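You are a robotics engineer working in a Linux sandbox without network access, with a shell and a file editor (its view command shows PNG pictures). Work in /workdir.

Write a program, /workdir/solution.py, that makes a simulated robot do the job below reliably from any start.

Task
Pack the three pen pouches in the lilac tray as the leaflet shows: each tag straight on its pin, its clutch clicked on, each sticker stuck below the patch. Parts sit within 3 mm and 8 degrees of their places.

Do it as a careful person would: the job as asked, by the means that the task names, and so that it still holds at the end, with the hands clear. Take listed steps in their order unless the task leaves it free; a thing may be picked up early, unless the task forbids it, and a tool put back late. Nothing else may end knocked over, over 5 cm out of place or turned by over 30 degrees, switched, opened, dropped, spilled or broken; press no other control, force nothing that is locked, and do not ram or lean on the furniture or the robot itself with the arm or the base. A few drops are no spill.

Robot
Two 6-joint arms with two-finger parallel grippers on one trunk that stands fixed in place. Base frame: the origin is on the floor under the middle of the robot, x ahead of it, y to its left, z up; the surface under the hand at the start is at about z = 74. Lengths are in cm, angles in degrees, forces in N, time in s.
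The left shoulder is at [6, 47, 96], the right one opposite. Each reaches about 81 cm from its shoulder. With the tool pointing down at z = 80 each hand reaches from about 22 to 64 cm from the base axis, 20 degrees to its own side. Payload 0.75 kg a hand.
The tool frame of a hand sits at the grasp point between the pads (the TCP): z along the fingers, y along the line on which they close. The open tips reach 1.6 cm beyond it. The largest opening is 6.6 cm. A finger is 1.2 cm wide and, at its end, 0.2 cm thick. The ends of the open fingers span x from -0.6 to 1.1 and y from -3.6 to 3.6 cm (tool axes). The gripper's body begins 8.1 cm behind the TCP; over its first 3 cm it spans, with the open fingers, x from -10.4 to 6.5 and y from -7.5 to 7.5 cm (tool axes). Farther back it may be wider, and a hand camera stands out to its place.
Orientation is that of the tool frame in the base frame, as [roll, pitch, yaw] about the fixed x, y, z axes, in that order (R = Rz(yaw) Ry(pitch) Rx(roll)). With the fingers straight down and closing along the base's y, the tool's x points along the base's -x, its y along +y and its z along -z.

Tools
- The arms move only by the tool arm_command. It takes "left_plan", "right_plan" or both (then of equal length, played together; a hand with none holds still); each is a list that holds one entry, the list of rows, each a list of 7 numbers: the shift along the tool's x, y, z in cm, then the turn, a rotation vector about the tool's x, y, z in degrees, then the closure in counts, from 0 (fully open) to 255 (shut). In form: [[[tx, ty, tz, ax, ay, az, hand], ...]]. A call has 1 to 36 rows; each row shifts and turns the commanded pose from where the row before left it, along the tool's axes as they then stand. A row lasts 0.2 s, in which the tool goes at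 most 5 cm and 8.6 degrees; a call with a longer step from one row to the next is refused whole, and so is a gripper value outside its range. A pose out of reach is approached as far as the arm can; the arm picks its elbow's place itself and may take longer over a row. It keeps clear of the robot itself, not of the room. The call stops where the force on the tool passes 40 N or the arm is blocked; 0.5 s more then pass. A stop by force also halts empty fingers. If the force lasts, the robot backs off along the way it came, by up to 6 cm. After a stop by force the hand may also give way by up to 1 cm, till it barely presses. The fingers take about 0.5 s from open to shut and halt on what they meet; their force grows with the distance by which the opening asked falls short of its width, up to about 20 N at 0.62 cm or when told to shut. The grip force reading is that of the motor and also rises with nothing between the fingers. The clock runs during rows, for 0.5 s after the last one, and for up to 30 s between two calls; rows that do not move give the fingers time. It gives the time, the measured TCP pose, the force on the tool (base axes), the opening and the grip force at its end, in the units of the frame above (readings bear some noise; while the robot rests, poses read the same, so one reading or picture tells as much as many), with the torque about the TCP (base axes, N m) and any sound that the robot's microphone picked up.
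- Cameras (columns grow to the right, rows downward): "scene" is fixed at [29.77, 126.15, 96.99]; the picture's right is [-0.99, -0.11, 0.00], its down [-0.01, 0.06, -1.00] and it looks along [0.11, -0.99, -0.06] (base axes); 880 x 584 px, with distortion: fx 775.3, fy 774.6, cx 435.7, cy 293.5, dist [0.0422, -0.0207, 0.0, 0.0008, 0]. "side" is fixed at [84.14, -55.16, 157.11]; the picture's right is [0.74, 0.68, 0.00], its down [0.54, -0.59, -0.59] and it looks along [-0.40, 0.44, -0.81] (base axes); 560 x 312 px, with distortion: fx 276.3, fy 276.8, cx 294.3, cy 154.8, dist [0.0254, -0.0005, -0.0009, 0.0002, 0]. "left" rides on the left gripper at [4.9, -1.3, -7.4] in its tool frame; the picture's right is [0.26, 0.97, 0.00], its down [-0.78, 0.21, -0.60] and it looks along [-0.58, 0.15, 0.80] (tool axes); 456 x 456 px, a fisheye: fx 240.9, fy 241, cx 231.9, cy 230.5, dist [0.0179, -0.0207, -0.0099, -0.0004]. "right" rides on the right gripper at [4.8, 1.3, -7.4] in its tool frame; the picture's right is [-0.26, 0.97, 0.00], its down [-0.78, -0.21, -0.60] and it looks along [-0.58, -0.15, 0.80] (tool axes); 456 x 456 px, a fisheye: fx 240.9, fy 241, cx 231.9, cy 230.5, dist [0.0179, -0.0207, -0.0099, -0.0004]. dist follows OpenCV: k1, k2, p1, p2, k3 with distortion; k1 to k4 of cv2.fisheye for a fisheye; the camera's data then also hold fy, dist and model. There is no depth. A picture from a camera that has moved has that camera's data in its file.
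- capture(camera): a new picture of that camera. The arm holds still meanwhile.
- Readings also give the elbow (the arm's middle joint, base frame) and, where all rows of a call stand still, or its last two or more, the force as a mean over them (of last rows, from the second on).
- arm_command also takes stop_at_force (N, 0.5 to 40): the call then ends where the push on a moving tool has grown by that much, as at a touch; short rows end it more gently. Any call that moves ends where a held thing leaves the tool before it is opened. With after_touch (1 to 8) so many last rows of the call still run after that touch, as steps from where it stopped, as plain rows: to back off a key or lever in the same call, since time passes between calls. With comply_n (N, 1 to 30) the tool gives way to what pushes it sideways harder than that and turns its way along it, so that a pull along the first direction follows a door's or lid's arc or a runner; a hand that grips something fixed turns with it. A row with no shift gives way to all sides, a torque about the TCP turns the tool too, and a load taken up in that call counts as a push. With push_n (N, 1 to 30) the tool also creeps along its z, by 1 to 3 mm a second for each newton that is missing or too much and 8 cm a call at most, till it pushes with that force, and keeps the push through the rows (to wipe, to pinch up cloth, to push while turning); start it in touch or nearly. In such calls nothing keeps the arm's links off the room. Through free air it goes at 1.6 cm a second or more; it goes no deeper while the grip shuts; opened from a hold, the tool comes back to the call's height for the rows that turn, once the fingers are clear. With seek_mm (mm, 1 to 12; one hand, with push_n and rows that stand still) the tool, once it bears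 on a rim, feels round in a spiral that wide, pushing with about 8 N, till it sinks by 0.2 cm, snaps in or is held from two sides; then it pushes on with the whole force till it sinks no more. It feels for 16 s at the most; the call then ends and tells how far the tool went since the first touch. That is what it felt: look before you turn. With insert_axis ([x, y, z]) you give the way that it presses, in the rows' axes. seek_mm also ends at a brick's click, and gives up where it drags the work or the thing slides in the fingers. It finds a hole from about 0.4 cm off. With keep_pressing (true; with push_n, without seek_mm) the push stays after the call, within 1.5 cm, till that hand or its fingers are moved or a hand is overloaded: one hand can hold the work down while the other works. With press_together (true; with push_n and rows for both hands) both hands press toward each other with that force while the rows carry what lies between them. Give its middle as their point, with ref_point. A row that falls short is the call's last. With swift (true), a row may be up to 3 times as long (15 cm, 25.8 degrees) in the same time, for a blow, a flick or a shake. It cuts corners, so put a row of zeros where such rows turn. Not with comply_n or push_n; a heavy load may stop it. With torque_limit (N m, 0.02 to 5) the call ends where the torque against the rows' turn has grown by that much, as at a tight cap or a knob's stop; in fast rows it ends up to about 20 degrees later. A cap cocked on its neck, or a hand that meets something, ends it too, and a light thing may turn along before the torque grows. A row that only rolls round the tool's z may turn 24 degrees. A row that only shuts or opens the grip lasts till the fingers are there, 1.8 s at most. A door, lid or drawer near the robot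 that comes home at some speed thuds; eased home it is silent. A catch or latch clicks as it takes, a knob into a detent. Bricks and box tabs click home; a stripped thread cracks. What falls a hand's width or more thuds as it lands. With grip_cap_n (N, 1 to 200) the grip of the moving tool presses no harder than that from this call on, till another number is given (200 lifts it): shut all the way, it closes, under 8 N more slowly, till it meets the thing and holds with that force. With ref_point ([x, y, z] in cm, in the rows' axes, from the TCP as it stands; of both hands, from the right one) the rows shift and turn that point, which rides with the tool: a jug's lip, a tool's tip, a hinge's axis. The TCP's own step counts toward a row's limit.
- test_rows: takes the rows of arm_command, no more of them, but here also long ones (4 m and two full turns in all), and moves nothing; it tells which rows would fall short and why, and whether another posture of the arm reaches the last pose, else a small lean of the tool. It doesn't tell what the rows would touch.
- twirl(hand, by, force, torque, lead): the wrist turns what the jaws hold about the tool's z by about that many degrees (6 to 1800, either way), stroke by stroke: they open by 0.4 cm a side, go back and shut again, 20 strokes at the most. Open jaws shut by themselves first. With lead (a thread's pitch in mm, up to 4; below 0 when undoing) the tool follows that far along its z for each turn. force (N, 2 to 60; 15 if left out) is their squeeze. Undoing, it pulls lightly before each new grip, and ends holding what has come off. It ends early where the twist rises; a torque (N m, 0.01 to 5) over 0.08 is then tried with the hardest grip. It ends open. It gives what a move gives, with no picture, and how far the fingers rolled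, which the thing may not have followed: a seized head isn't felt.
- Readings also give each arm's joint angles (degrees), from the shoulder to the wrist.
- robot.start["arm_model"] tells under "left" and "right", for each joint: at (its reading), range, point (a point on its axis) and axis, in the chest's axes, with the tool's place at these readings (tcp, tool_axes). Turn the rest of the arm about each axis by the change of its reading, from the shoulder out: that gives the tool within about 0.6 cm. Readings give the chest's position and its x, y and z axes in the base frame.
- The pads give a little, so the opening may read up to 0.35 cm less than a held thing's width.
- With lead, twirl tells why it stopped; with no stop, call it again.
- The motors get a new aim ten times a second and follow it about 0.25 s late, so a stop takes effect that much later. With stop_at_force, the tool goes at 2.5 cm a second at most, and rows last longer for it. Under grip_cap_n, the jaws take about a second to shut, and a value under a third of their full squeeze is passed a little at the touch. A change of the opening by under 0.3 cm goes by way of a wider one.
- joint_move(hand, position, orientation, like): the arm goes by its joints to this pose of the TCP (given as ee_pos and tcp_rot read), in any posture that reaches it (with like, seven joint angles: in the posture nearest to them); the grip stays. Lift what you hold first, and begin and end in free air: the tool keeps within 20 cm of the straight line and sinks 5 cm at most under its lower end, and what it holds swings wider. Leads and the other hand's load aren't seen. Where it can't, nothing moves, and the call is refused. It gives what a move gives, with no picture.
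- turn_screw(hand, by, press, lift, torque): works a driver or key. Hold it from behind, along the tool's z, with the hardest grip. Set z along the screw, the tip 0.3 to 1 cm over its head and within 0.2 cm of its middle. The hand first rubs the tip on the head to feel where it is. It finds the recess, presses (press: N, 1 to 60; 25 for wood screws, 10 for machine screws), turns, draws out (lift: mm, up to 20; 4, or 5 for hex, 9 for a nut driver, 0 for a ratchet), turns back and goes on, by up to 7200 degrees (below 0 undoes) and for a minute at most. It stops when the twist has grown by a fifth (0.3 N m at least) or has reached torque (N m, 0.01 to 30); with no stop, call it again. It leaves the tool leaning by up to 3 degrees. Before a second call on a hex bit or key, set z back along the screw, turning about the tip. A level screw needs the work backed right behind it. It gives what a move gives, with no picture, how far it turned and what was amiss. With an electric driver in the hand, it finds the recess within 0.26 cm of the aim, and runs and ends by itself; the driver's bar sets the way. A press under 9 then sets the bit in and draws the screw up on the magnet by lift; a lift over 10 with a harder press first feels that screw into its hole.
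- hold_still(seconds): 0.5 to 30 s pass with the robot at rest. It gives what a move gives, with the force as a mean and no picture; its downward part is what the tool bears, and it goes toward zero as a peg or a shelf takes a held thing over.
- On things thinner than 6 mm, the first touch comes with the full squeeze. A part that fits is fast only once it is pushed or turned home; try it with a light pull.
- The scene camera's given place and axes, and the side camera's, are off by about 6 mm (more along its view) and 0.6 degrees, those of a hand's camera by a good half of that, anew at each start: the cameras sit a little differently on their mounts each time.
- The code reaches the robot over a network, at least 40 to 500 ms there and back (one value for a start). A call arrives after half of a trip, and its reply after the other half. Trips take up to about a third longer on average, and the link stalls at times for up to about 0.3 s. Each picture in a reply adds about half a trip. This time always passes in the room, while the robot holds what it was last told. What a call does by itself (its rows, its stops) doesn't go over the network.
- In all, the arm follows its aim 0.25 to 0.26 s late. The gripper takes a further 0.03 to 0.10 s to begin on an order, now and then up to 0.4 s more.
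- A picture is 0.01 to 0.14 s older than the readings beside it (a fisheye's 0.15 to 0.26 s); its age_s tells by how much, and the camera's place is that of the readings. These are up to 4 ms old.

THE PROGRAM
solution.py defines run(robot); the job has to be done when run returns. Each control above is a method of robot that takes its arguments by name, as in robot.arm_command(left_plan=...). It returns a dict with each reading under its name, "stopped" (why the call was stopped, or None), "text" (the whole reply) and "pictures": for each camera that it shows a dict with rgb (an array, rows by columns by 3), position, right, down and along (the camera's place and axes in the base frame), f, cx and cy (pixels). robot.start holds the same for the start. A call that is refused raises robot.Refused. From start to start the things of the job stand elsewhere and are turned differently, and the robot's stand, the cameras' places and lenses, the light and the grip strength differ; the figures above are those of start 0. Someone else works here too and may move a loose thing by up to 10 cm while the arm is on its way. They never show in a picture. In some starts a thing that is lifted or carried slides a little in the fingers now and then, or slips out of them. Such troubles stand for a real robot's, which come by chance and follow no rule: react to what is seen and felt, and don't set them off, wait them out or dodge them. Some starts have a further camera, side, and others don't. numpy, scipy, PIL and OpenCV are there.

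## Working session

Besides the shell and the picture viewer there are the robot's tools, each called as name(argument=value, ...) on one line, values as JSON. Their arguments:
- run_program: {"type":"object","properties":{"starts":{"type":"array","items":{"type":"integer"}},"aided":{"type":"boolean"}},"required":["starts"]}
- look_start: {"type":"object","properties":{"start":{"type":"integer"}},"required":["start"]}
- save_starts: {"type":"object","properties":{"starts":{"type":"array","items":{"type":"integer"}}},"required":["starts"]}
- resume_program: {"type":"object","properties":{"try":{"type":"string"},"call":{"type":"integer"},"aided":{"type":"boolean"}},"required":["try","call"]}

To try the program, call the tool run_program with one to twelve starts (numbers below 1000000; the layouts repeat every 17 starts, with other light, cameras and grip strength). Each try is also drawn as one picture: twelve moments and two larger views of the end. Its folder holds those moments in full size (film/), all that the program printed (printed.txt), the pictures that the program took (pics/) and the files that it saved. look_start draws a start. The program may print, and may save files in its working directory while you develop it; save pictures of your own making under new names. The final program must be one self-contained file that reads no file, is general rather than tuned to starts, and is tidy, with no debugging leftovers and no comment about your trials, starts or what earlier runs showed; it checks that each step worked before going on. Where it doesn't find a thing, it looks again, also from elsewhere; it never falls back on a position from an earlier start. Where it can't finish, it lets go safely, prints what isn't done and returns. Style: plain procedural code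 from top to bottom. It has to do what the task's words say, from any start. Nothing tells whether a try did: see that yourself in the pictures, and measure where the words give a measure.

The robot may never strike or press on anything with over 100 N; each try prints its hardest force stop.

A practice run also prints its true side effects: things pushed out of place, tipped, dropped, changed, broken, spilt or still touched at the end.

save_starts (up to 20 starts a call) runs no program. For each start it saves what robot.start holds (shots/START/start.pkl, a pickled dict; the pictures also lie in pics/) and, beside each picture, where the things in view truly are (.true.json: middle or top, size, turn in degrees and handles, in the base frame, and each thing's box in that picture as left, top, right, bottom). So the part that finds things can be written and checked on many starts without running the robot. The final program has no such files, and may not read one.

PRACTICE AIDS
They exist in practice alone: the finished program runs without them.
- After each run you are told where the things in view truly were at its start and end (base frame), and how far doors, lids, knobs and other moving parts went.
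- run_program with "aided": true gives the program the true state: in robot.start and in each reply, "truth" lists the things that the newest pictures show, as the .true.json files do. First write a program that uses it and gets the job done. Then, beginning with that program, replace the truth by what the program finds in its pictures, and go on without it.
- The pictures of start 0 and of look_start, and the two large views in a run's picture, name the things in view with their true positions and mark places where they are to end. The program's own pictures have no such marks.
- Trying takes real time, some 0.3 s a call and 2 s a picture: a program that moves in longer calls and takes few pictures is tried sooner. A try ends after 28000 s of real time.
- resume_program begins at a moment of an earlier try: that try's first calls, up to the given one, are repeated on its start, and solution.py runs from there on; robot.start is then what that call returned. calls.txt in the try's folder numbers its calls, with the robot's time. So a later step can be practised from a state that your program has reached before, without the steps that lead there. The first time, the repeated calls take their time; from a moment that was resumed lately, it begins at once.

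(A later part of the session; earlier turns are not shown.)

```bash
cd /workdir; mkdir -p tools v; cat > tools/tr.py <<'E'
import json,glob,pickle
def truth(s):
    T={}
    for f in glob.glob(f'/workdir/shots/{s}/pics/*.true.json'):
        for t in json.load(open(f))['things']:
            T[(t['name'],tuple(t['centre']))]=t
    return sorted(T.values(),key=lambda t:(t['name'],t['centre']))
if __name__=='__main__':
    import sys
    for s in map(int,sys.argv[1:]):
        d=pickle.load(open(f'/workdir/shots/{s}/start.pkl','rb'))
        print('==',s,d['chest position'],d['chest axes'][0],d['left_ee_pos'],d['right_ee_pos'],list(d['pictures']), d['pictures']['scene']['position'], d['pictures']['side']['position'])
        for t in truth(s): print('  ',t['name'],t['centre'],t['size'],t['yaw'],t['tilt'],t['foot_top_z'],{k:v for k,v in t.items() if k not in('name','centre','size','yaw','tilt','foot_top_z','box')} or '')
E
python3 tools/tr.py $(seq 0 16)
```

```text
== 0 [0.01, -0.0, 95.99] [1.0, 0.0, 0.0] [33.36, 11.73, 101.57] [26.87, -10.71, 107.3] ['scene', 'right', 'left', 'side'] [ 29.77 126.15  96.99] [ 84.14 -55.16 157.11]
   black pen pouch [42.1, 14.0, 77.0] [5.2, 16.5, 4.2] -88.0 0 [74.9, 79.0] 
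   blue pen pouch [42.5, 5.5, 77.0] [5.2, 16.5, 4.2] -91.0 0 [74.9, 79.0] 
   domed sticker [35.9, -46.1, 76.3] [3.4, 3.4, 0.3] -90.0 0 [76.1, 76.4] 
   domed sticker [42.5, -46.1, 76.3] [3.4, 3.4, 0.3] -90.0 0 [76.1, 76.4] 
   domed sticker [49.1, -46.1, 76.3] [3.4, 3.4, 0.3] -90.0 0 [76.1, 76.4] 
   green work board [42.5, -12.5, 75.0] [78.0, 24.0, 2.1] -90.0 0 [74.0, 76.1] 
   lilac packing tray [43.3, -12.5, 75.7] [24.6, 19.6, 1.6] -90.0 0 [74.9, 76.5] 
   pin clutch [31.9, -47.5, 75.5] [1.5, 1.5, 1.3] 128.0 0 [74.9, 76.2] 
   pin clutch [45.8, -39.8, 75.5] [1.5, 1.5, 1.3] 151.0 0 [74.9, 76.2] 
   pin clutch [59.0, -52.7, 74.6] [1.5, 1.5, 1.3] -105.0 0 [74.0, 75.3] 
   red pen pouch [47.0, 30.0, 76.1] [5.2, 16.5, 4.2] -83.0 0 [74.0, 78.1] 
   small hang tag [35.9, -31.5, 76.2] [4.8, 5.4, 0.1] -87.0 0 [76.1, 76.2] 
   small hang tag [42.5, -31.5, 76.2] [4.8, 5.4, 0.1] -94.0 0 [76.1, 76.2] 
   small hang tag [49.1, -31.5, 76.2] [4.8, 5.4, 0.1] -88.0 0 [76.1, 76.2] 
== 1 [-0.0, -0.01, 95.99] [1.0, 0.0, 0.0] [31.37, 16.4, 106.33] [26.87, -10.76, 106.33] ['scene', 'right', 'left', 'side'] [  5.37 137.87  93.84] [ 22.77 130.24 178.3 ]
   black pen pouch [51.7, 15.5, 77.0] [5.2, 16.5, 4.2] -107.0 0 [74.9, 79.0] 
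   blue pen pouch [47.5, 5.5, 77.0] [5.2, 16.5, 4.2] -91.0 0 [74.9, 79.0] 
   domed sticker [40.9, -46.1, 76.3] [3.4, 3.4, 0.3] -90.0 0 [76.1, 76.4] 
   domed sticker [47.5, -46.1, 76.3] [3.4, 3.4, 0.3] -90.0 0 [76.1, 76.4] 
   domed sticker [54.1, -46.1, 76.3] [3.4, 3.4, 0.3] -90.0 0 [76.1, 76.4] 
   green work board [47.5, -12.5, 75.0] [78.0, 24.0, 2.1] -90.0 0 [74.0, 76.1] 
   lilac packing tray [48.3, -12.5, 75.7] [24.6, 19.6, 1.6] -90.0 0 [74.9, 76.5] 
   pin clutch [31.5, -35.4, 74.6] [1.5, 1.5, 1.3] 151.0 0 [74.0, 75.3] 
   pin clutch [33.7, -17.0, 74.6] [1.5, 1.5, 1.3] 4.0 0 [74.0, 75.3] 
   pin clutch [69.4, -32.6, 74.6] [1.5, 1.5, 1.3] -175.0 0 [74.0, 75.3] 
   red pen pouch [48.4, 28.0, 76.8] [5.2, 16.5, 4.2] 67.0 9 [73.8, 79.7] 
   small hang tag [40.9, -31.5, 76.2] [4.8, 5.4, 0.1] -87.0 0 [76.1, 76.2] 
   small hang tag [47.5, -31.5, 76.2] [4.8, 5.4, 0.1] -94.0 0 [76.1, 76.2] 
   small hang tag [54.1, -31.5, 76.2] [4.8, 5.4, 0.1] -88.0 0 [76.1, 76.2] 
== 2 [0.01, -0.0, 96.0] [1.0, 0.0, 0.0] [34.74, 23.3, 106.13] [28.55, -3.77, 105.21] ['scene', 'right', 'left', 'side'] [ 21.21 141.47 105.94] [-42.94 101.81 210.79]
   black pen pouch [42.0, 28.5, 77.0] [5.2, 16.5, 4.2] 94.0 0 [74.9, 79.0] 
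   blue pen pouch [64.9, 27.9, 76.9] [5.2, 16.5, 4.2] -78.0 7 [73.9, 80.0] 
   domed sticker [45.9, -31.1, 76.3] [3.4, 3.4, 0.3] -90.0 0 [76.1, 76.4] 
   domed sticker [52.5, -31.1, 76.3] [3.4, 3.4, 0.3] -90.0 0 [76.1, 76.4] 
   domed sticker [59.1, -31.1, 76.3] [3.4, 3.4, 0.3] -90.0 0 [76.1, 76.4] 
   green work board [52.5, 2.5, 75.0] [78.0, 24.0, 2.1] -90.0 0 [74.0, 76.1] 
   lilac packing tray [53.3, 2.5, 75.7] [24.6, 19.6, 1.6] -90.0 0 [74.9, 76.5] 
   pin clutch [34.7, -7.5, 74.6] [1.5, 1.5, 1.3] 30.0 0 [74.0, 75.3] 
   pin clutch [46.0, -40.8, 74.6] [1.5, 1.5, 1.3] 0.0 0 [74.0, 75.3] 
   pin clutch [62.8, -22.6, 75.5] [1.5, 1.5, 1.3] -77.0 0 [74.9, 76.2] 
   red pen pouch [51.1, 45.1, 76.1] [5.2, 16.5, 4.2] -84.0 0 [74.0, 78.1] 
   small hang tag [45.9, -16.5, 76.2] [4.8, 5.4, 0.1] -87.0 0 [76.1, 76.2] 
   small hang tag [52.5, -16.5, 76.2] [4.8, 5.4, 0.1] -94.0 0 [76.1, 76.2] 
   small hang tag [59.1, -16.5, 76.2] [4.8, 5.4, 0.1] -88.0 0 [76.1, 76.2] 
== 3 [0.03, 0.0, 96.01] [1.0, 0.0004, 0.0] [33.52, 34.92, 98.34] [34.79, -4.7, 95.69] ['scene', 'right', 'left', 'side'] [ 20.31 139.55  99.37] [ 24.28 117.28 197.43]
   black pen pouch [47.1, 24.0, 77.0] [5.2, 16.5, 4.2] -88.0 0 [74.9, 79.0] 
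   blue pen pouch [47.5, 15.5, 77.0] [5.2, 16.5, 4.2] -91.0 0 [74.9, 79.0] 
   domed sticker [40.9, -36.1, 76.3] [3.4, 3.4, 0.3] -90.0 0 [76.1, 76.4] 
   domed sticker [47.5, -36.1, 76.3] [3.4, 3.4, 0.3] -90.0 0 [76.1, 76.4] 
   domed sticker [54.1, -36.1, 76.3] [3.4, 3.4, 0.3] -90.0 0 [76.1, 76.4] 
   green work board [47.5, -2.5, 75.0] [78.0, 24.0, 2.1] -90.0 0 [74.0, 76.1] 
   lilac packing tray [48.3, -2.5, 75.7] [24.6, 19.6, 1.6] -90.0 0 [74.9, 76.5] 
   pin clutch [32.5, 11.2, 74.6] [1.5, 1.5, 1.3] -103.0 0 [74.0, 75.3] 
   pin clutch [35.7, -26.0, 75.5] [1.5, 1.5, 1.3] 54.0 0 [74.9, 76.2] 
   red pen pouch [40.0, 35.4, 77.0] [5.2, 16.5, 4.2] 101.0 0 [74.9, 79.0] 
   small hang tag [40.9, -21.5, 76.2] [4.8, 5.4, 0.1] -87.0 0 [76.1, 76.2] 
   small hang tag [47.5, -21.5, 76.2] [4.8, 5.4, 0.1] -94.0 0 [76.1, 76.2] 
   small hang tag [54.1, -21.5, 76.2] [4.8, 5.4, 0.1] -88.0 0 [76.1, 76.2] 
== 4 [-0.0, 0.0, 95.99] [1.0, 0.0, 0.0] [39.48, 20.02, 99.33] [33.88, -9.38, 98.52] ['scene', 'right', 'left', 'side'] [-12.34 136.7  112.89] [-69.52  61.74 178.98]
   black pen pouch [49.5, 26.7, 77.0] [5.2, 16.5, 4.2] 89.0 0 [74.9, 79.0] 
   blue pen pouch [52.5, 15.5, 77.0] [5.2, 16.5, 4.2] -91.0 0 [74.9, 79.0] 
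   domed sticker [45.9, -36.1, 76.3] [3.4, 3.4, 0.3] -90.0 0 [76.1, 76.4] 
   domed sticker [52.5, -36.1, 76.3] [3.4, 3.4, 0.3] -90.0 0 [76.1, 76.4] 
   domed sticker [59.1, -36.1, 76.3] [3.4, 3.4, 0.3] -90.0 0 [76.1, 76.4] 
   green work board [52.5, -2.5, 75.0] [78.0, 24.0, 2.1] -90.0 0 [74.0, 76.1] 
   lilac packing tray [53.3, -2.5, 75.7] [24.6, 19.6, 1.6] -90.0 0 [74.9, 76.5] 
   pin clutch [37.0, -36.5, 74.6] [1.5, 1.5, 1.3] -52.0 0 [74.0, 75.3] 
   pin clutch [67.0, -16.3, 74.6] [1.5, 1.5, 1.3] -14.0 0 [74.0, 75.3] 
   red pen pouch [58.0, 35.5, 77.0] [5.2, 16.5, 4.2] 96.0 0 [74.9, 79.0] 
   small hang tag [45.9, -21.5, 76.2] [4.8, 5.4, 0.1] -87.0 0 [76.1, 76.2] 
   small hang tag [52.5, -21.5, 76.2] [4.8, 5.4, 0.1] -94.0 0 [76.1, 76.2] 
   small hang tag [59.1, -21.5, 76.2] [4.8, 5.4, 0.1] -88.0 0 [76.1, 76.2] 
== 5 [-0.02, -0.02, 96.01] [1.0, 0.0004, 0.0] [36.34, 26.45, 104.14] [34.46, -7.22, 101.07] ['scene', 'right', 'left', 'side'] [ 81.2  140.05 129.79] [-75.75  66.06 180.58]
   black pen pouch [32.4, 28.8, 77.0] [5.2, 16.5, 4.2] -86.0 0 [74.9, 79.0] 
   blue pen pouch [42.5, 20.5, 77.0] [5.2, 16.5, 4.2] -91.0 0 [74.9, 79.0] 
   domed sticker [35.9, -31.1, 76.3] [3.4, 3.4, 0.3] -90.0 0 [76.1, 76.4] 
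   domed sticker [42.5, -31.1, 76.3] [3.4, 3.4, 0.3] -90.0 0 [76.1, 76.4] 
   domed sticker [49.1, -31.1, 76.3] [3.4, 3.4, 0.3] -90.0 0 [76.1, 76.4] 
   green work board [42.5, 2.5, 75.0] [78.0, 24.0, 2.1] -90.0 0 [74.0, 76.1] 
   lilac packing tray [43.3, 2.5, 75.7] [24.6, 19.6, 1.6] -90.0 0 [74.9, 76.5] 
   pin clutch [27.8, -5.6, 74.6] [1.5, 1.5, 1.3] 76.0 180 [74.0, 75.3] 
   pin clutch [33.2, -45.7, 74.6] [1.5, 1.5, 1.3] 136.0 0 [74.0, 75.3] 
   pin clutch [50.9, -39.6, 74.6] [1.5, 1.5, 1.3] -82.0 180 [74.0, 75.3] 
   red pen pouch [52.5, 35.9, 77.0] [5.2, 16.5, 4.2] -96.0 0 [74.9, 79.0] 
   small hang tag [35.9, -16.5, 76.2] [4.8, 5.4, 0.1] -87.0 0 [76.1, 76.2] 
   small hang tag [42.5, -16.5, 76.2] [4.8, 5.4, 0.1] -94.0 0 [76.1, 76.2] 
   small hang tag [49.1, -16.5, 76.2] [4.8, 5.4, 0.1] -88.0 0 [76.1, 76.2] 
== 6 [0.0, -0.0, 96.02] [1.0, 0.0, 0.0] [33.86, 9.96, 99.25] [35.83, -21.51, 106.09] ['scene', 'right', 'left', 'side'] [ 72.2   95.02 107.86] [ -4.68  79.6  172.56]
   black pen pouch [43.1, 10.0, 77.0] [5.2, 16.5, 4.2] 85.0 0 [74.9, 79.0] 
   blue pen pouch [47.5, 0.5, 77.0] [5.2, 16.5, 4.2] -91.0 0 [74.9, 79.0] 
   domed sticker [40.9, -51.1, 76.3] [3.4, 3.4, 0.3] -90.0 0 [76.1, 76.4] 
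   domed sticker [47.5, -51.1, 76.3] [3.4, 3.4, 0.3] -90.0 0 [76.1, 76.4] 
   domed sticker [54.1, -51.1, 76.3] [3.4, 3.4, 0.3] -90.0 0 [76.1, 76.4] 
   green work board [47.5, -17.5, 75.0] [78.0, 24.0, 2.1] -90.0 0 [74.0, 76.1] 
   lilac packing tray [48.3, -17.5, 75.7] [24.6, 19.6, 1.6] -90.0 0 [74.9, 76.5] 
   pin clutch [30.5, -27.3, 74.6] [1.5, 1.5, 1.3] 178.0 0 [74.0, 75.3] 
   pin clutch [35.0, -62.3, 74.6] [1.5, 1.5, 1.3] -118.0 0 [74.0, 75.3] 
   pin clutch [69.0, -30.7, 74.6] [1.5, 1.5, 1.3] -177.0 0 [74.0, 75.3] 
   red pen pouch [48.2, 24.5, 76.7] [5.2, 16.5, 4.2] -149.0 5 [73.9, 79.6] 
   small hang tag [40.9, -36.5, 76.2] [4.8, 5.4, 0.1] -87.0 0 [76.1, 76.2] 
   small hang tag [47.5, -36.5, 76.2] [4.8, 5.4, 0.1] -94.0 0 [76.1, 76.2] 
   small hang tag [54.1, -36.5, 76.2] [4.8, 5.4, 0.1] -88.0 0 [76.1, 76.2] 
== 7 [-0.03, 0.01, 96.0] [1.0, 0.0, 0.0] [37.59, 18.23, 101.17] [26.39, -11.75, 108.53] ['scene', 'right', 'left', 'side'] [ 56.97 123.11  86.24] [-81.54  85.39 160.  ]
   black pen pouch [42.1, 19.0, 77.0] [5.2, 16.5, 4.2] -88.0 0 [74.9, 79.0] 
   blue pen pouch [42.5, 10.5, 77.0] [5.2, 16.5, 4.2] -91.0 0 [74.9, 79.0] 
   domed sticker [35.9, -41.1, 76.3] [3.4, 3.4, 0.3] -90.0 0 [76.1, 76.4] 
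   domed sticker [42.5, -41.1, 76.3] [3.4, 3.4, 0.3] -90.0 0 [76.1, 76.4] 
   domed sticker [49.1, -41.1, 76.3] [3.4, 3.4, 0.3] -90.0 0 [76.1, 76.4] 
   green work board [42.5, -7.5, 75.0] [78.0, 24.0, 2.1] -90.0 0 [74.0, 76.1] 
   lilac packing tray [43.3, -7.5, 75.7] [24.6, 19.6, 1.6] -90.0 0 [74.9, 76.5] 
   pin clutch [29.7, -27.2, 74.6] [1.5, 1.5, 1.3] -85.0 0 [74.0, 75.3] 
   pin clutch [57.6, -29.7, 74.6] [1.5, 1.5, 1.3] -91.0 0 [74.0, 75.3] 
   pin clutch [63.4, -45.3, 74.6] [1.5, 1.5, 1.3] -66.0 0 [74.0, 75.3] 
   red pen pouch [46.1, 40.5, 76.1] [5.2, 16.5, 4.2] -88.0 0 [74.0, 78.1] 
   small hang tag [35.9, -26.5, 76.2] [4.8, 5.4, 0.1] -87.0 0 [76.1, 76.2] 
   small hang tag [42.5, -26.5, 76.2] [4.8, 5.4, 0.1] -94.0 0 [76.1, 76.2] 
   small hang tag [49.1, -26.5, 76.2] [4.8, 5.4, 0.1] -88.0 0 [76.1, 76.2] 
== 8 [-0.01, -0.0, 96.0] [1.0, 0.0, 0.0] [32.77, 26.07, 104.77] [28.63, -3.07, 104.34] ['scene', 'right', 'left', 'side'] [ 43.01 134.65  90.  ] [ 30.69  83.34 174.86]
   black pen pouch [47.1, 24.0, 77.0] [5.2, 16.5, 4.2] -88.0 0 [74.9, 79.0] 
   blue pen pouch [47.5, 15.5, 77.0] [5.2, 16.5, 4.2] -91.0 0 [74.9, 79.0] 
   domed sticker [40.9, -36.1, 76.3] [3.4, 3.4, 0.3] -90.0 0 [76.1, 76.4] 
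   domed sticker [47.5, -36.1, 76.3] [3.4, 3.4, 0.3] -90.0 0 [76.1, 76.4] 
   domed sticker [54.1, -36.1, 76.3] [3.4, 3.4, 0.3] -90.0 0 [76.1, 76.4] 
   green work board [47.5, -2.5, 75.0] [78.0, 24.0, 2.1] -90.0 0 [74.0, 76.1] 
   lilac packing tray [48.3, -2.5, 75.7] [24.6, 19.6, 1.6] -90.0 0 [74.9, 76.5] 
   pin clutch [31.6, -40.9, 74.6] [1.5, 1.5, 1.3] 26.0 0 [74.0, 75.3] 
   pin clutch [59.1, -19.5, 75.5] [1.5, 1.5, 1.3] -68.0 0 [74.9, 76.2] 
   red pen pouch [50.4, 35.6, 77.0] [5.2, 16.5, 4.2] 52.0 0 [74.9, 79.0] 
   small hang tag [40.9, -21.5, 76.2] [4.8, 5.4, 0.1] -87.0 0 [76.1, 76.2] 
   small hang tag [47.5, -21.5, 76.2] [4.8, 5.4, 0.1] -94.0 0 [76.1, 76.2] 
   small hang tag [54.1, -21.5, 76.2] [4.8, 5.4, 0.1] -88.0 0 [76.1, 76.2] 
== 9 [-0.02, 0.01, 96.01] [1.0, 0.0, 0.0] [34.02, 9.29, 99.21] [35.17, -22.55, 102.26] ['scene', 'right', 'left', 'side'] [ 87.95 -66.53 148.42] [-97.16 202.97 202.14]
   black pen pouch [42.1, 9.0, 77.0] [5.2, 16.5, 4.2] -88.0 0 [74.9, 79.0] 
   blue pen pouch [42.5, 0.5, 77.0] [5.2, 16.5, 4.2] -91.0 0 [74.9, 79.0] 
   domed sticker [35.9, -51.1, 76.3] [3.4, 3.4, 0.3] -90.0 0 [76.1, 76.4] 
   domed sticker [42.5, -51.1, 76.3] [3.4, 3.4, 0.3] -90.0 0 [76.1, 76.4] 
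   domed sticker [49.1, -51.1, 76.3] [3.4, 3.4, 0.3] -90.0 0 [76.1, 76.4] 
   green work board [42.5, -17.5, 75.0] [78.0, 24.0, 2.1] -90.0 0 [74.0, 76.1] 
   lilac packing tray [43.3, -17.5, 75.7] [24.6, 19.6, 1.6] -90.0 0 [74.9, 76.5] 
   pin clutch [26.7, -40.9, 74.6] [1.5, 1.5, 1.3] -122.0 0 [74.0, 75.3] 
   pin clutch [36.1, -62.7, 74.6] [1.5, 1.5, 1.3] -14.0 0 [74.0, 75.3] 
   pin clutch [54.3, -33.2, 75.5] [1.5, 1.5, 1.3] 77.0 0 [74.9, 76.2] 
   red pen pouch [44.5, 22.5, 76.9] [5.2, 16.5, 4.2] -14.0 6 [73.9, 79.9] 
   small hang tag [35.9, -36.5, 76.2] [4.8, 5.4, 0.1] -87.0 0 [76.1, 76.2] 
   small hang tag [42.5, -36.5, 76.2] [4.8, 5.4, 0.1] -94.0 0 [76.1, 76.2] 
   small hang tag [49.1, -36.5, 76.2] [4.8, 5.4, 0.1] -88.0 0 [76.1, 76.2] 
== 10 [-0.01, -0.0, 96.02] [1.0, 0.0, 0.0] [39.72, 12.56, 95.75] [30.27, -18.39, 108.7] ['scene', 'right', 'left', 'side'] [ 51.6  132.18 125.8 ] [-56.71  60.61 175.01]
   black pen pouch [52.2, 19.4, 76.1] [5.2, 16.5, 4.2] -95.0 0 [74.0, 78.1] 
   blue pen pouch [30.7, -4.8, 77.0] [5.2, 16.5, 4.2] -55.0 0 [74.9, 79.1] 
   domed sticker [35.9, -61.1, 76.3] [3.4, 3.4, 0.3] -90.0 0 [76.1, 76.4] 
   domed sticker [42.5, -61.1, 76.3] [3.4, 3.4, 0.3] -90.0 0 [76.1, 76.4] 
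   domed sticker [49.1, -61.1, 76.3] [3.4, 3.4, 0.3] -90.0 0 [76.1, 76.4] 
   green work board [42.5, -27.5, 75.0] [78.0, 24.0, 2.1] -90.0 0 [74.0, 76.1] 
   lilac packing tray [43.3, -27.5, 75.7] [24.6, 19.6, 1.6] -90.0 0 [74.9, 76.5] 
   pin clutch [27.9, -26.3, 74.6] [1.5, 1.5, 1.3] 157.0 0 [74.0, 75.3] 
   pin clutch [41.8, -69.6, 74.6] [1.5, 1.5, 1.3] -98.0 180 [74.0, 75.3] 
   pin clutch [55.5, -56.4, 74.6] [1.5, 1.5, 1.3] 23.0 0 [74.0, 75.3] 
   red pen pouch [50.2, 0.8, 77.0] [5.2, 16.5, 4.2] 117.0 0 [74.9, 79.0] 
   small hang tag [35.9, -46.5, 76.2] [4.8, 5.4, 0.1] -87.0 0 [76.1, 76.2] 
   small hang tag [42.5, -46.5, 76.2] [4.8, 5.4, 0.1] -94.0 0 [76.1, 76.2] 
   small hang tag [49.1, -46.5, 76.2] [4.8, 5.4, 0.1] -88.0 0 [76.1, 76.2] 
== 11 [-0.02, -0.0, 96.0] [1.0, 0.0004, 0.0] [36.17, 21.0, 102.23] [33.79, -10.06, 103.81] ['scene', 'right', 'left', 'side'] [ 49.33 166.87  91.43] [-98.11  55.52 161.68]
   black pen pouch [52.1, 24.0, 77.0] [5.2, 16.5, 4.2] -88.0 0 [74.9, 79.0] 
   blue pen pouch [52.5, 15.5, 77.0] [5.2, 16.5, 4.2] -91.0 0 [74.9, 79.0] 
   domed sticker [45.9, -36.1, 76.3] [3.4, 3.4, 0.3] -90.0 0 [76.1, 76.4] 
   domed sticker [52.5, -36.1, 76.3] [3.4, 3.4, 0.3] -90.0 0 [76.1, 76.4] 
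   domed sticker [59.1, -36.1, 76.3] [3.4, 3.4, 0.3] -90.0 0 [76.1, 76.4] 
   green work board [52.5, -2.5, 75.0] [78.0, 24.0, 2.1] -90.0 0 [74.0, 76.1] 
   lilac packing tray [53.3, -2.5, 75.7] [24.6, 19.6, 1.6] -90.0 0 [74.9, 76.5] 
   pin clutch [36.3, -6.8, 74.6] [1.5, 1.5, 1.3] 44.0 0 [74.0, 75.3] 
   pin clutch [54.4, -45.4, 74.6] [1.5, 1.5, 1.3] -69.0 0 [74.0, 75.3] 
   pin clutch [68.2, -31.4, 74.6] [1.5, 1.5, 1.3] -132.0 0 [74.0, 75.3] 
   red pen pouch [44.6, 32.6, 77.0] [5.2, 16.5, 4.2] 80.0 0 [74.9, 79.0] 
   small hang tag [45.9, -21.5, 76.2] [4.8, 5.4, 0.1] -87.0 0 [76.1, 76.2] 
   small hang tag [52.5, -21.5, 76.2] [4.8, 5.4, 0.1] -94.0 0 [76.1, 76.2] 
   small hang tag [59.1, -21.5, 76.2] [4.8, 5.4, 0.1] -88.0 0 [76.1, 76.2] 
== 12 [0.0, 0.0, 96.0] [1.0, 0.0, 0.0] [34.01, 24.41, 108.83] [34.33, -7.82, 103.3] ['scene', 'right', 'left', 'side'] [  7.85 134.   101.55] [ 81.03 -25.48 169.7 ]
   black pen pouch [33.7, 22.7, 77.0] [5.2, 16.5, 4.2] -57.0 0 [74.9, 79.0] 
   blue pen pouch [42.5, 10.5, 77.0] [5.2, 16.5, 4.2] -91.0 0 [74.9, 79.0] 
   domed sticker [35.9, -41.1, 76.3] [3.4, 3.4, 0.3] -90.0 0 [76.1, 76.4] 
   domed sticker [42.5, -41.1, 76.3] [3.4, 3.4, 0.3] -90.0 0 [76.1, 76.4] 
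   domed sticker [49.1, -41.1, 76.3] [3.4, 3.4, 0.3] -90.0 0 [76.1, 76.4] 
   green work board [42.5, -7.5, 75.0] [78.0, 24.0, 2.1] -90.0 0 [74.0, 76.1] 
   lilac packing tray [43.3, -7.5, 75.7] [24.6, 19.6, 1.6] -90.0 0 [74.9, 76.5] 
   pin clutch [31.0, -41.1, 75.5] [1.5, 1.5, 1.3] 140.0 0 [74.9, 76.2] 
   pin clutch [55.5, -32.0, 74.7] [1.5, 1.5, 1.3] 77.0 86 [73.7, 75.8] 
   pin clutch [57.5, -13.5, 74.6] [1.5, 1.5, 1.3] -37.0 0 [74.0, 75.3] 
   red pen pouch [52.3, 26.0, 77.0] [5.2, 16.5, 4.2] -90.0 0 [74.9, 79.0] 
   small hang tag [35.9, -26.5, 76.2] [4.8, 5.4, 0.1] -87.0 0 [76.1, 76.2] 
   small hang tag [42.5, -26.5, 76.2] [4.8, 5.4, 0.1] -94.0 0 [76.1, 76.2] 
   small hang tag [49.1, -26.5, 76.2] [4.8, 5.4, 0.1] -88.0 0 [76.1, 76.2] 
== 13 [0.01, -0.02, 96.0] [1.0, 0.0, 0.0] [30.86, 17.45, 106.12] [27.93, -7.19, 103.9] ['scene', 'right', 'left', 'side'] [ 78.87  94.58 106.1 ] [-104.13   93.32  128.89]
   black pen pouch [42.1, 19.0, 77.0] [5.2, 16.5, 4.2] -88.0 0 [74.9, 79.0] 
   blue pen pouch [53.1, 10.9, 77.0] [5.2, 16.5, 4.2] 83.0 0 [74.9, 79.0] 
   domed sticker [35.9, -41.1, 76.3] [3.4, 3.4, 0.3] -90.0 0 [76.1, 76.4] 
   domed sticker [42.5, -41.1, 76.3] [3.4, 3.4, 0.3] -90.0 0 [76.1, 76.4] 
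   domed sticker [49.1, -41.1, 76.3] [3.4, 3.4, 0.3] -90.0 0 [76.1, 76.4] 
   green work board [42.5, -7.5, 75.0] [78.0, 24.0, 2.1] -90.0 0 [74.0, 76.1] 
   lilac packing tray [43.3, -7.5, 75.7] [24.6, 19.6, 1.6] -90.0 0 [74.9, 76.5] 
   pin clutch [55.4, -36.2, 74.6] [1.5, 1.5, 1.3] -115.0 0 [74.0, 75.3] 
   pin clutch [57.9, -25.4, 74.6] [1.5, 1.5, 1.3] 162.0 0 [74.0, 75.3] 
   pin clutch [58.0, -42.7, 74.6] [1.5, 1.5, 1.3] -86.0 0 [74.0, 75.3] 
   red pen pouch [50.9, 28.9, 77.0] [5.2, 16.5, 4.2] 112.0 0 [74.9, 79.0] 
   small hang tag [35.9, -26.5, 76.2] [4.8, 5.4, 0.1] -87.0 0 [76.1, 76.2] 
   small hang tag [42.5, -26.5, 76.2] [4.8, 5.4, 0.1] -94.0 0 [76.1, 76.2] 
   small hang tag [49.1, -26.5, 76.2] [4.8, 5.4, 0.1] -88.0 0 [76.1, 76.2] 
== 14 [-0.0, 0.01, 96.0] [1.0, 0.0, 0.0] [37.97, 17.37, 99.1] [37.0, -19.31, 99.92] ['scene', 'right', 'left', 'side'] [ 53.4  112.34 118.27] [-89.88  70.75 158.32]
   black pen pouch [44.0, 15.1, 77.0] [5.2, 16.5, 4.2] -85.0 0 [74.9, 79.0] 
   blue pen pouch [51.2, 5.0, 77.0] [5.2, 16.5, 4.2] -85.0 0 [74.9, 79.0] 
   domed sticker [40.9, -46.1, 76.3] [3.4, 3.4, 0.3] -90.0 0 [76.1, 76.4] 
   domed sticker [47.5, -46.1, 76.3] [3.4, 3.4, 0.3] -90.0 0 [76.1, 76.4] 
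   domed sticker [54.1, -46.1, 76.3] [3.4, 3.4, 0.3] -90.0 0 [76.1, 76.4] 
   green work board [47.5, -12.5, 75.0] [78.0, 24.0, 2.1] -90.0 0 [74.0, 76.1] 
   lilac packing tray [48.3, -12.5, 75.7] [24.6, 19.6, 1.6] -90.0 0 [74.9, 76.5] 
   pin clutch [29.1, -40.4, 74.6] [1.5, 1.5, 1.3] 136.0 0 [74.0, 75.3] 
   pin clutch [60.4, -19.3, 74.6] [1.5, 1.5, 1.3] -127.0 0 [74.0, 75.3] 
   pin clutch [62.2, -23.9, 74.6] [1.5, 1.5, 1.3] 171.0 0 [74.0, 75.3] 
   red pen pouch [48.7, 27.3, 76.9] [5.2, 16.5, 4.2] 59.0 9 [73.8, 80.0] 
   small hang tag [40.9, -31.5, 76.2] [4.8, 5.4, 0.1] -87.0 0 [76.1, 76.2] 
   small hang tag [47.5, -31.5, 76.2] [4.8, 5.4, 0.1] -94.0 0 [76.1, 76.2] 
   small hang tag [54.1, -31.5, 76.2] [4.8, 5.4, 0.1] -88.0 0 [76.1, 76.2] 
== 15 [-0.0, -0.02, 96.02] [1.0, 0.0004, 0.0] [36.11, 21.01, 101.05] [38.9, -14.83, 95.8] ['scene', 'right', 'left', 'side'] [ 74.9   99.01 105.22] [-29.26 108.27 152.64]
   black pen pouch [36.7, 32.9, 76.1] [5.2, 16.5, 4.2] 65.0 0 [74.0, 78.1] 
   blue pen pouch [44.6, 7.4, 77.0] [5.2, 16.5, 4.2] -92.0 0 [74.9, 79.0] 
   domed sticker [35.9, -46.1, 76.3] [3.4, 3.4, 0.3] -90.0 0 [76.1, 76.4] 
   domed sticker [42.5, -46.1, 76.3] [3.4, 3.4, 0.3] -90.0 0 [76.1, 76.4] 
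   domed sticker [49.1, -46.1, 76.3] [3.4, 3.4, 0.3] -90.0 0 [76.1, 76.4] 
   green work board [42.5, -12.5, 75.0] [78.0, 24.0, 2.1] -90.0 0 [74.0, 76.1] 
   lilac packing tray [43.3, -12.5, 75.7] [24.6, 19.6, 1.6] -90.0 0 [74.9, 76.5] 
   pin clutch [52.0, -38.9, 75.5] [1.5, 1.5, 1.3] 124.0 0 [74.9, 76.2] 
   pin clutch [57.3, -41.7, 74.6] [1.5, 1.5, 1.3] -97.0 0 [74.0, 75.3] 
   pin clutch [60.0, -31.7, 74.6] [1.5, 1.5, 1.3] -132.0 0 [74.0, 75.3] 
   red pen pouch [49.2, 19.5, 77.0] [5.2, 16.5, 4.2] 81.0 0 [74.9, 79.0] 
   small hang tag [35.9, -31.5, 76.2] [4.8, 5.4, 0.1] -87.0 0 [76.1, 76.2] 
   small hang tag [42.5, -31.5, 76.2] [4.8, 5.4, 0.1] -94.0 0 [76.1, 76.2] 
   small hang tag [49.1, -31.5, 76.2] [4.8, 5.4, 0.1] -88.0 0 [76.1, 76.2] 
   tagging leaflet [77.4, -4.8, 87.3] [42.0, 19.3, 26.5] -87.0 0 [74.0, 100.5] 
== 16 [0.0, -0.0, 95.99] [1.0, 0.0, 0.0] [31.74, 15.81, 106.1] [32.92, -12.66, 99.78] ['scene', 'right', 'left', 'side'] [ 78.37  88.76 114.13] [-76.33  97.84 142.19]
   black pen pouch [36.1, 18.1, 77.0] [5.2, 16.5, 4.2] -174.0 0 [74.9, 79.0] 
   blue pen pouch [42.5, 5.5, 77.0] [5.2, 16.5, 4.2] -91.0 0 [74.9, 79.0] 
   domed sticker [35.9, -46.1, 76.3] [3.4, 3.4, 0.3] -90.0 0 [76.1, 76.4] 
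   domed sticker [42.5, -46.1, 76.3] [3.4, 3.4, 0.3] -90.0 0 [76.1, 76.4] 
   domed sticker [49.1, -46.1, 76.3] [3.4, 3.4, 0.3] -90.0 0 [76.1, 76.4] 
   green work board [42.5, -12.5, 75.0] [78.0, 24.0, 2.1] -90.0 0 [74.0, 76.1] 
   lilac packing tray [43.3, -12.5, 75.7] [24.6, 19.6, 1.6] -90.0 0 [74.9, 76.5] 
   pin clutch [31.1, -57.0, 74.6] [1.5, 1.5, 1.3] -156.0 0 [74.0, 75.3] 
   pin clutch [51.0, -26.9, 75.5] [1.5, 1.5, 1.3] -92.0 0 [74.9, 76.2] 
   pin clutch [58.1, -17.5, 74.6] [1.5, 1.5, 1.3] -150.0 0 [74.0, 75.3] 
   red pen pouch [47.4, 28.1, 76.8] [5.2, 16.5, 4.2] -12.0 6 [73.9, 79.8] 
   small hang tag [35.9, -31.5, 76.2] [4.8, 5.4, 0.1] -87.0 0 [76.1, 76.2] 
   small hang tag [42.5, -31.5, 76.2] [4.8, 5.4, 0.1] -94.0 0 [76.1, 76.2] 
   small hang tag [49.1, -31.5, 76.2] [4.8, 5.4, 0.1] -88.0 0 [76.1, 76.2] 
```

```bash
cd /workdir; python3 -c "
import cv2,numpy as np
a=cv2.imread('shots/0/pics/000_scene.png')[200:420,120:380]
cv2.imwrite('v/a.png',cv2.resize(a,None,fx=4,fy=4,interpolation=cv2.INTER_CUBIC))
a=cv2.imread('shots/0/pics/000_right.png')[260:420,170:380][::-1,::-1]
cv2.imwrite('v/b.png',cv2.resize(a,None,fx=5,fy=5,interpolation=cv2.INTER_CUBIC))
"
```

```text
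(no output)
```

View /workdir/v/a.png

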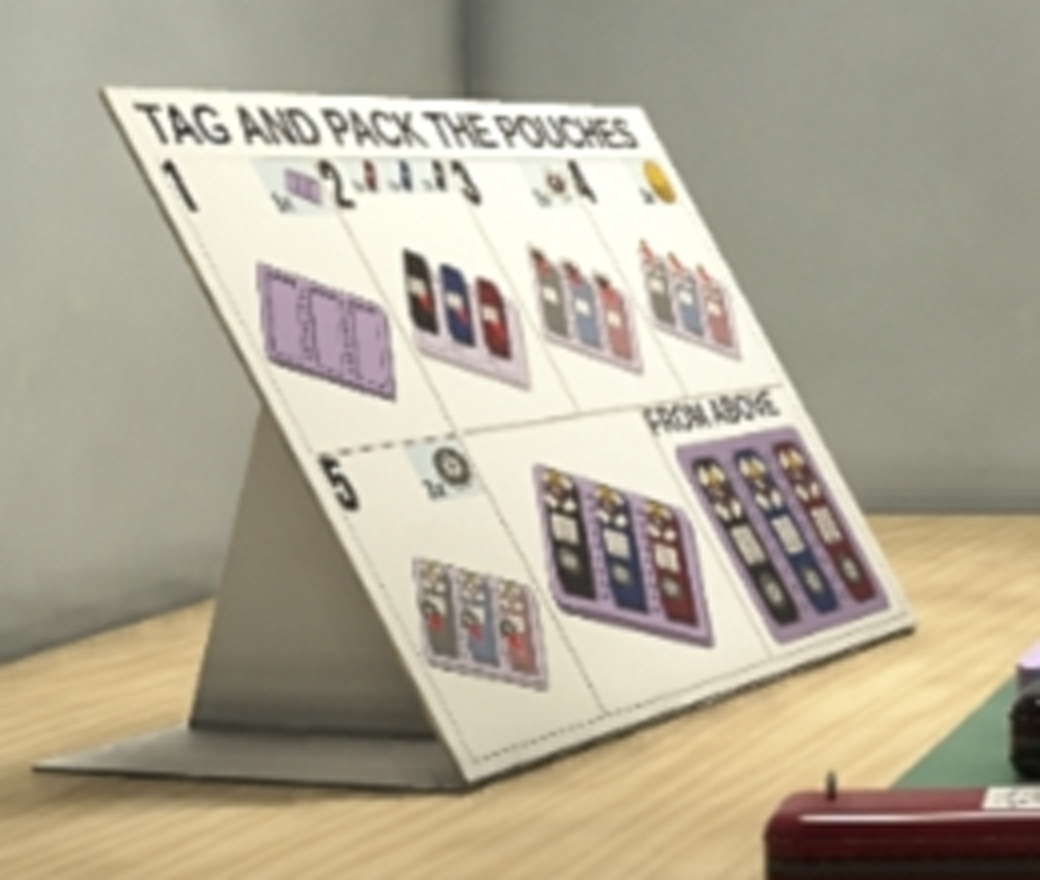

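View /workdir/v/b.png

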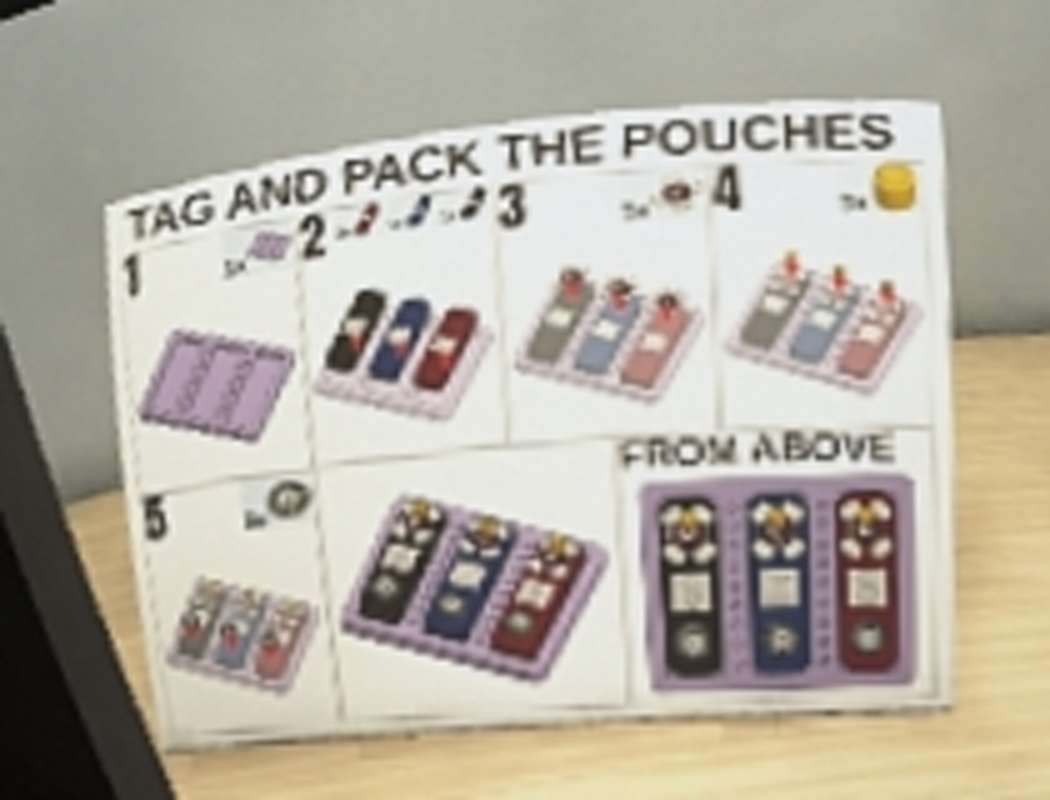

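```bash
cd /workdir; python3 -c "
import cv2,numpy as np
for k,rng in enumerate([range(0,6),range(6,12),range(12,17)]):
    ims=[]
    for s in rng:
        a=cv2.imread(f'shots/{s}/pics/000_right.png')[::-1,::-1].copy()
        cv2.putText(a,str(s),(10,30),0,1,(0,255,255),2)
        ims.append(a)
    while len(ims)<6: ims.append(ims[0]*0)
    m=np.vstack([np.hstack(ims[:3]),np.hstack(ims[3:])])
    cv2.imwrite(f'v/m{k}.png',cv2.resize(m,None,fx=1.4,fy=1.4,interpolation=cv2.INTER_CUBIC))
"
```

```text
(no output)
```

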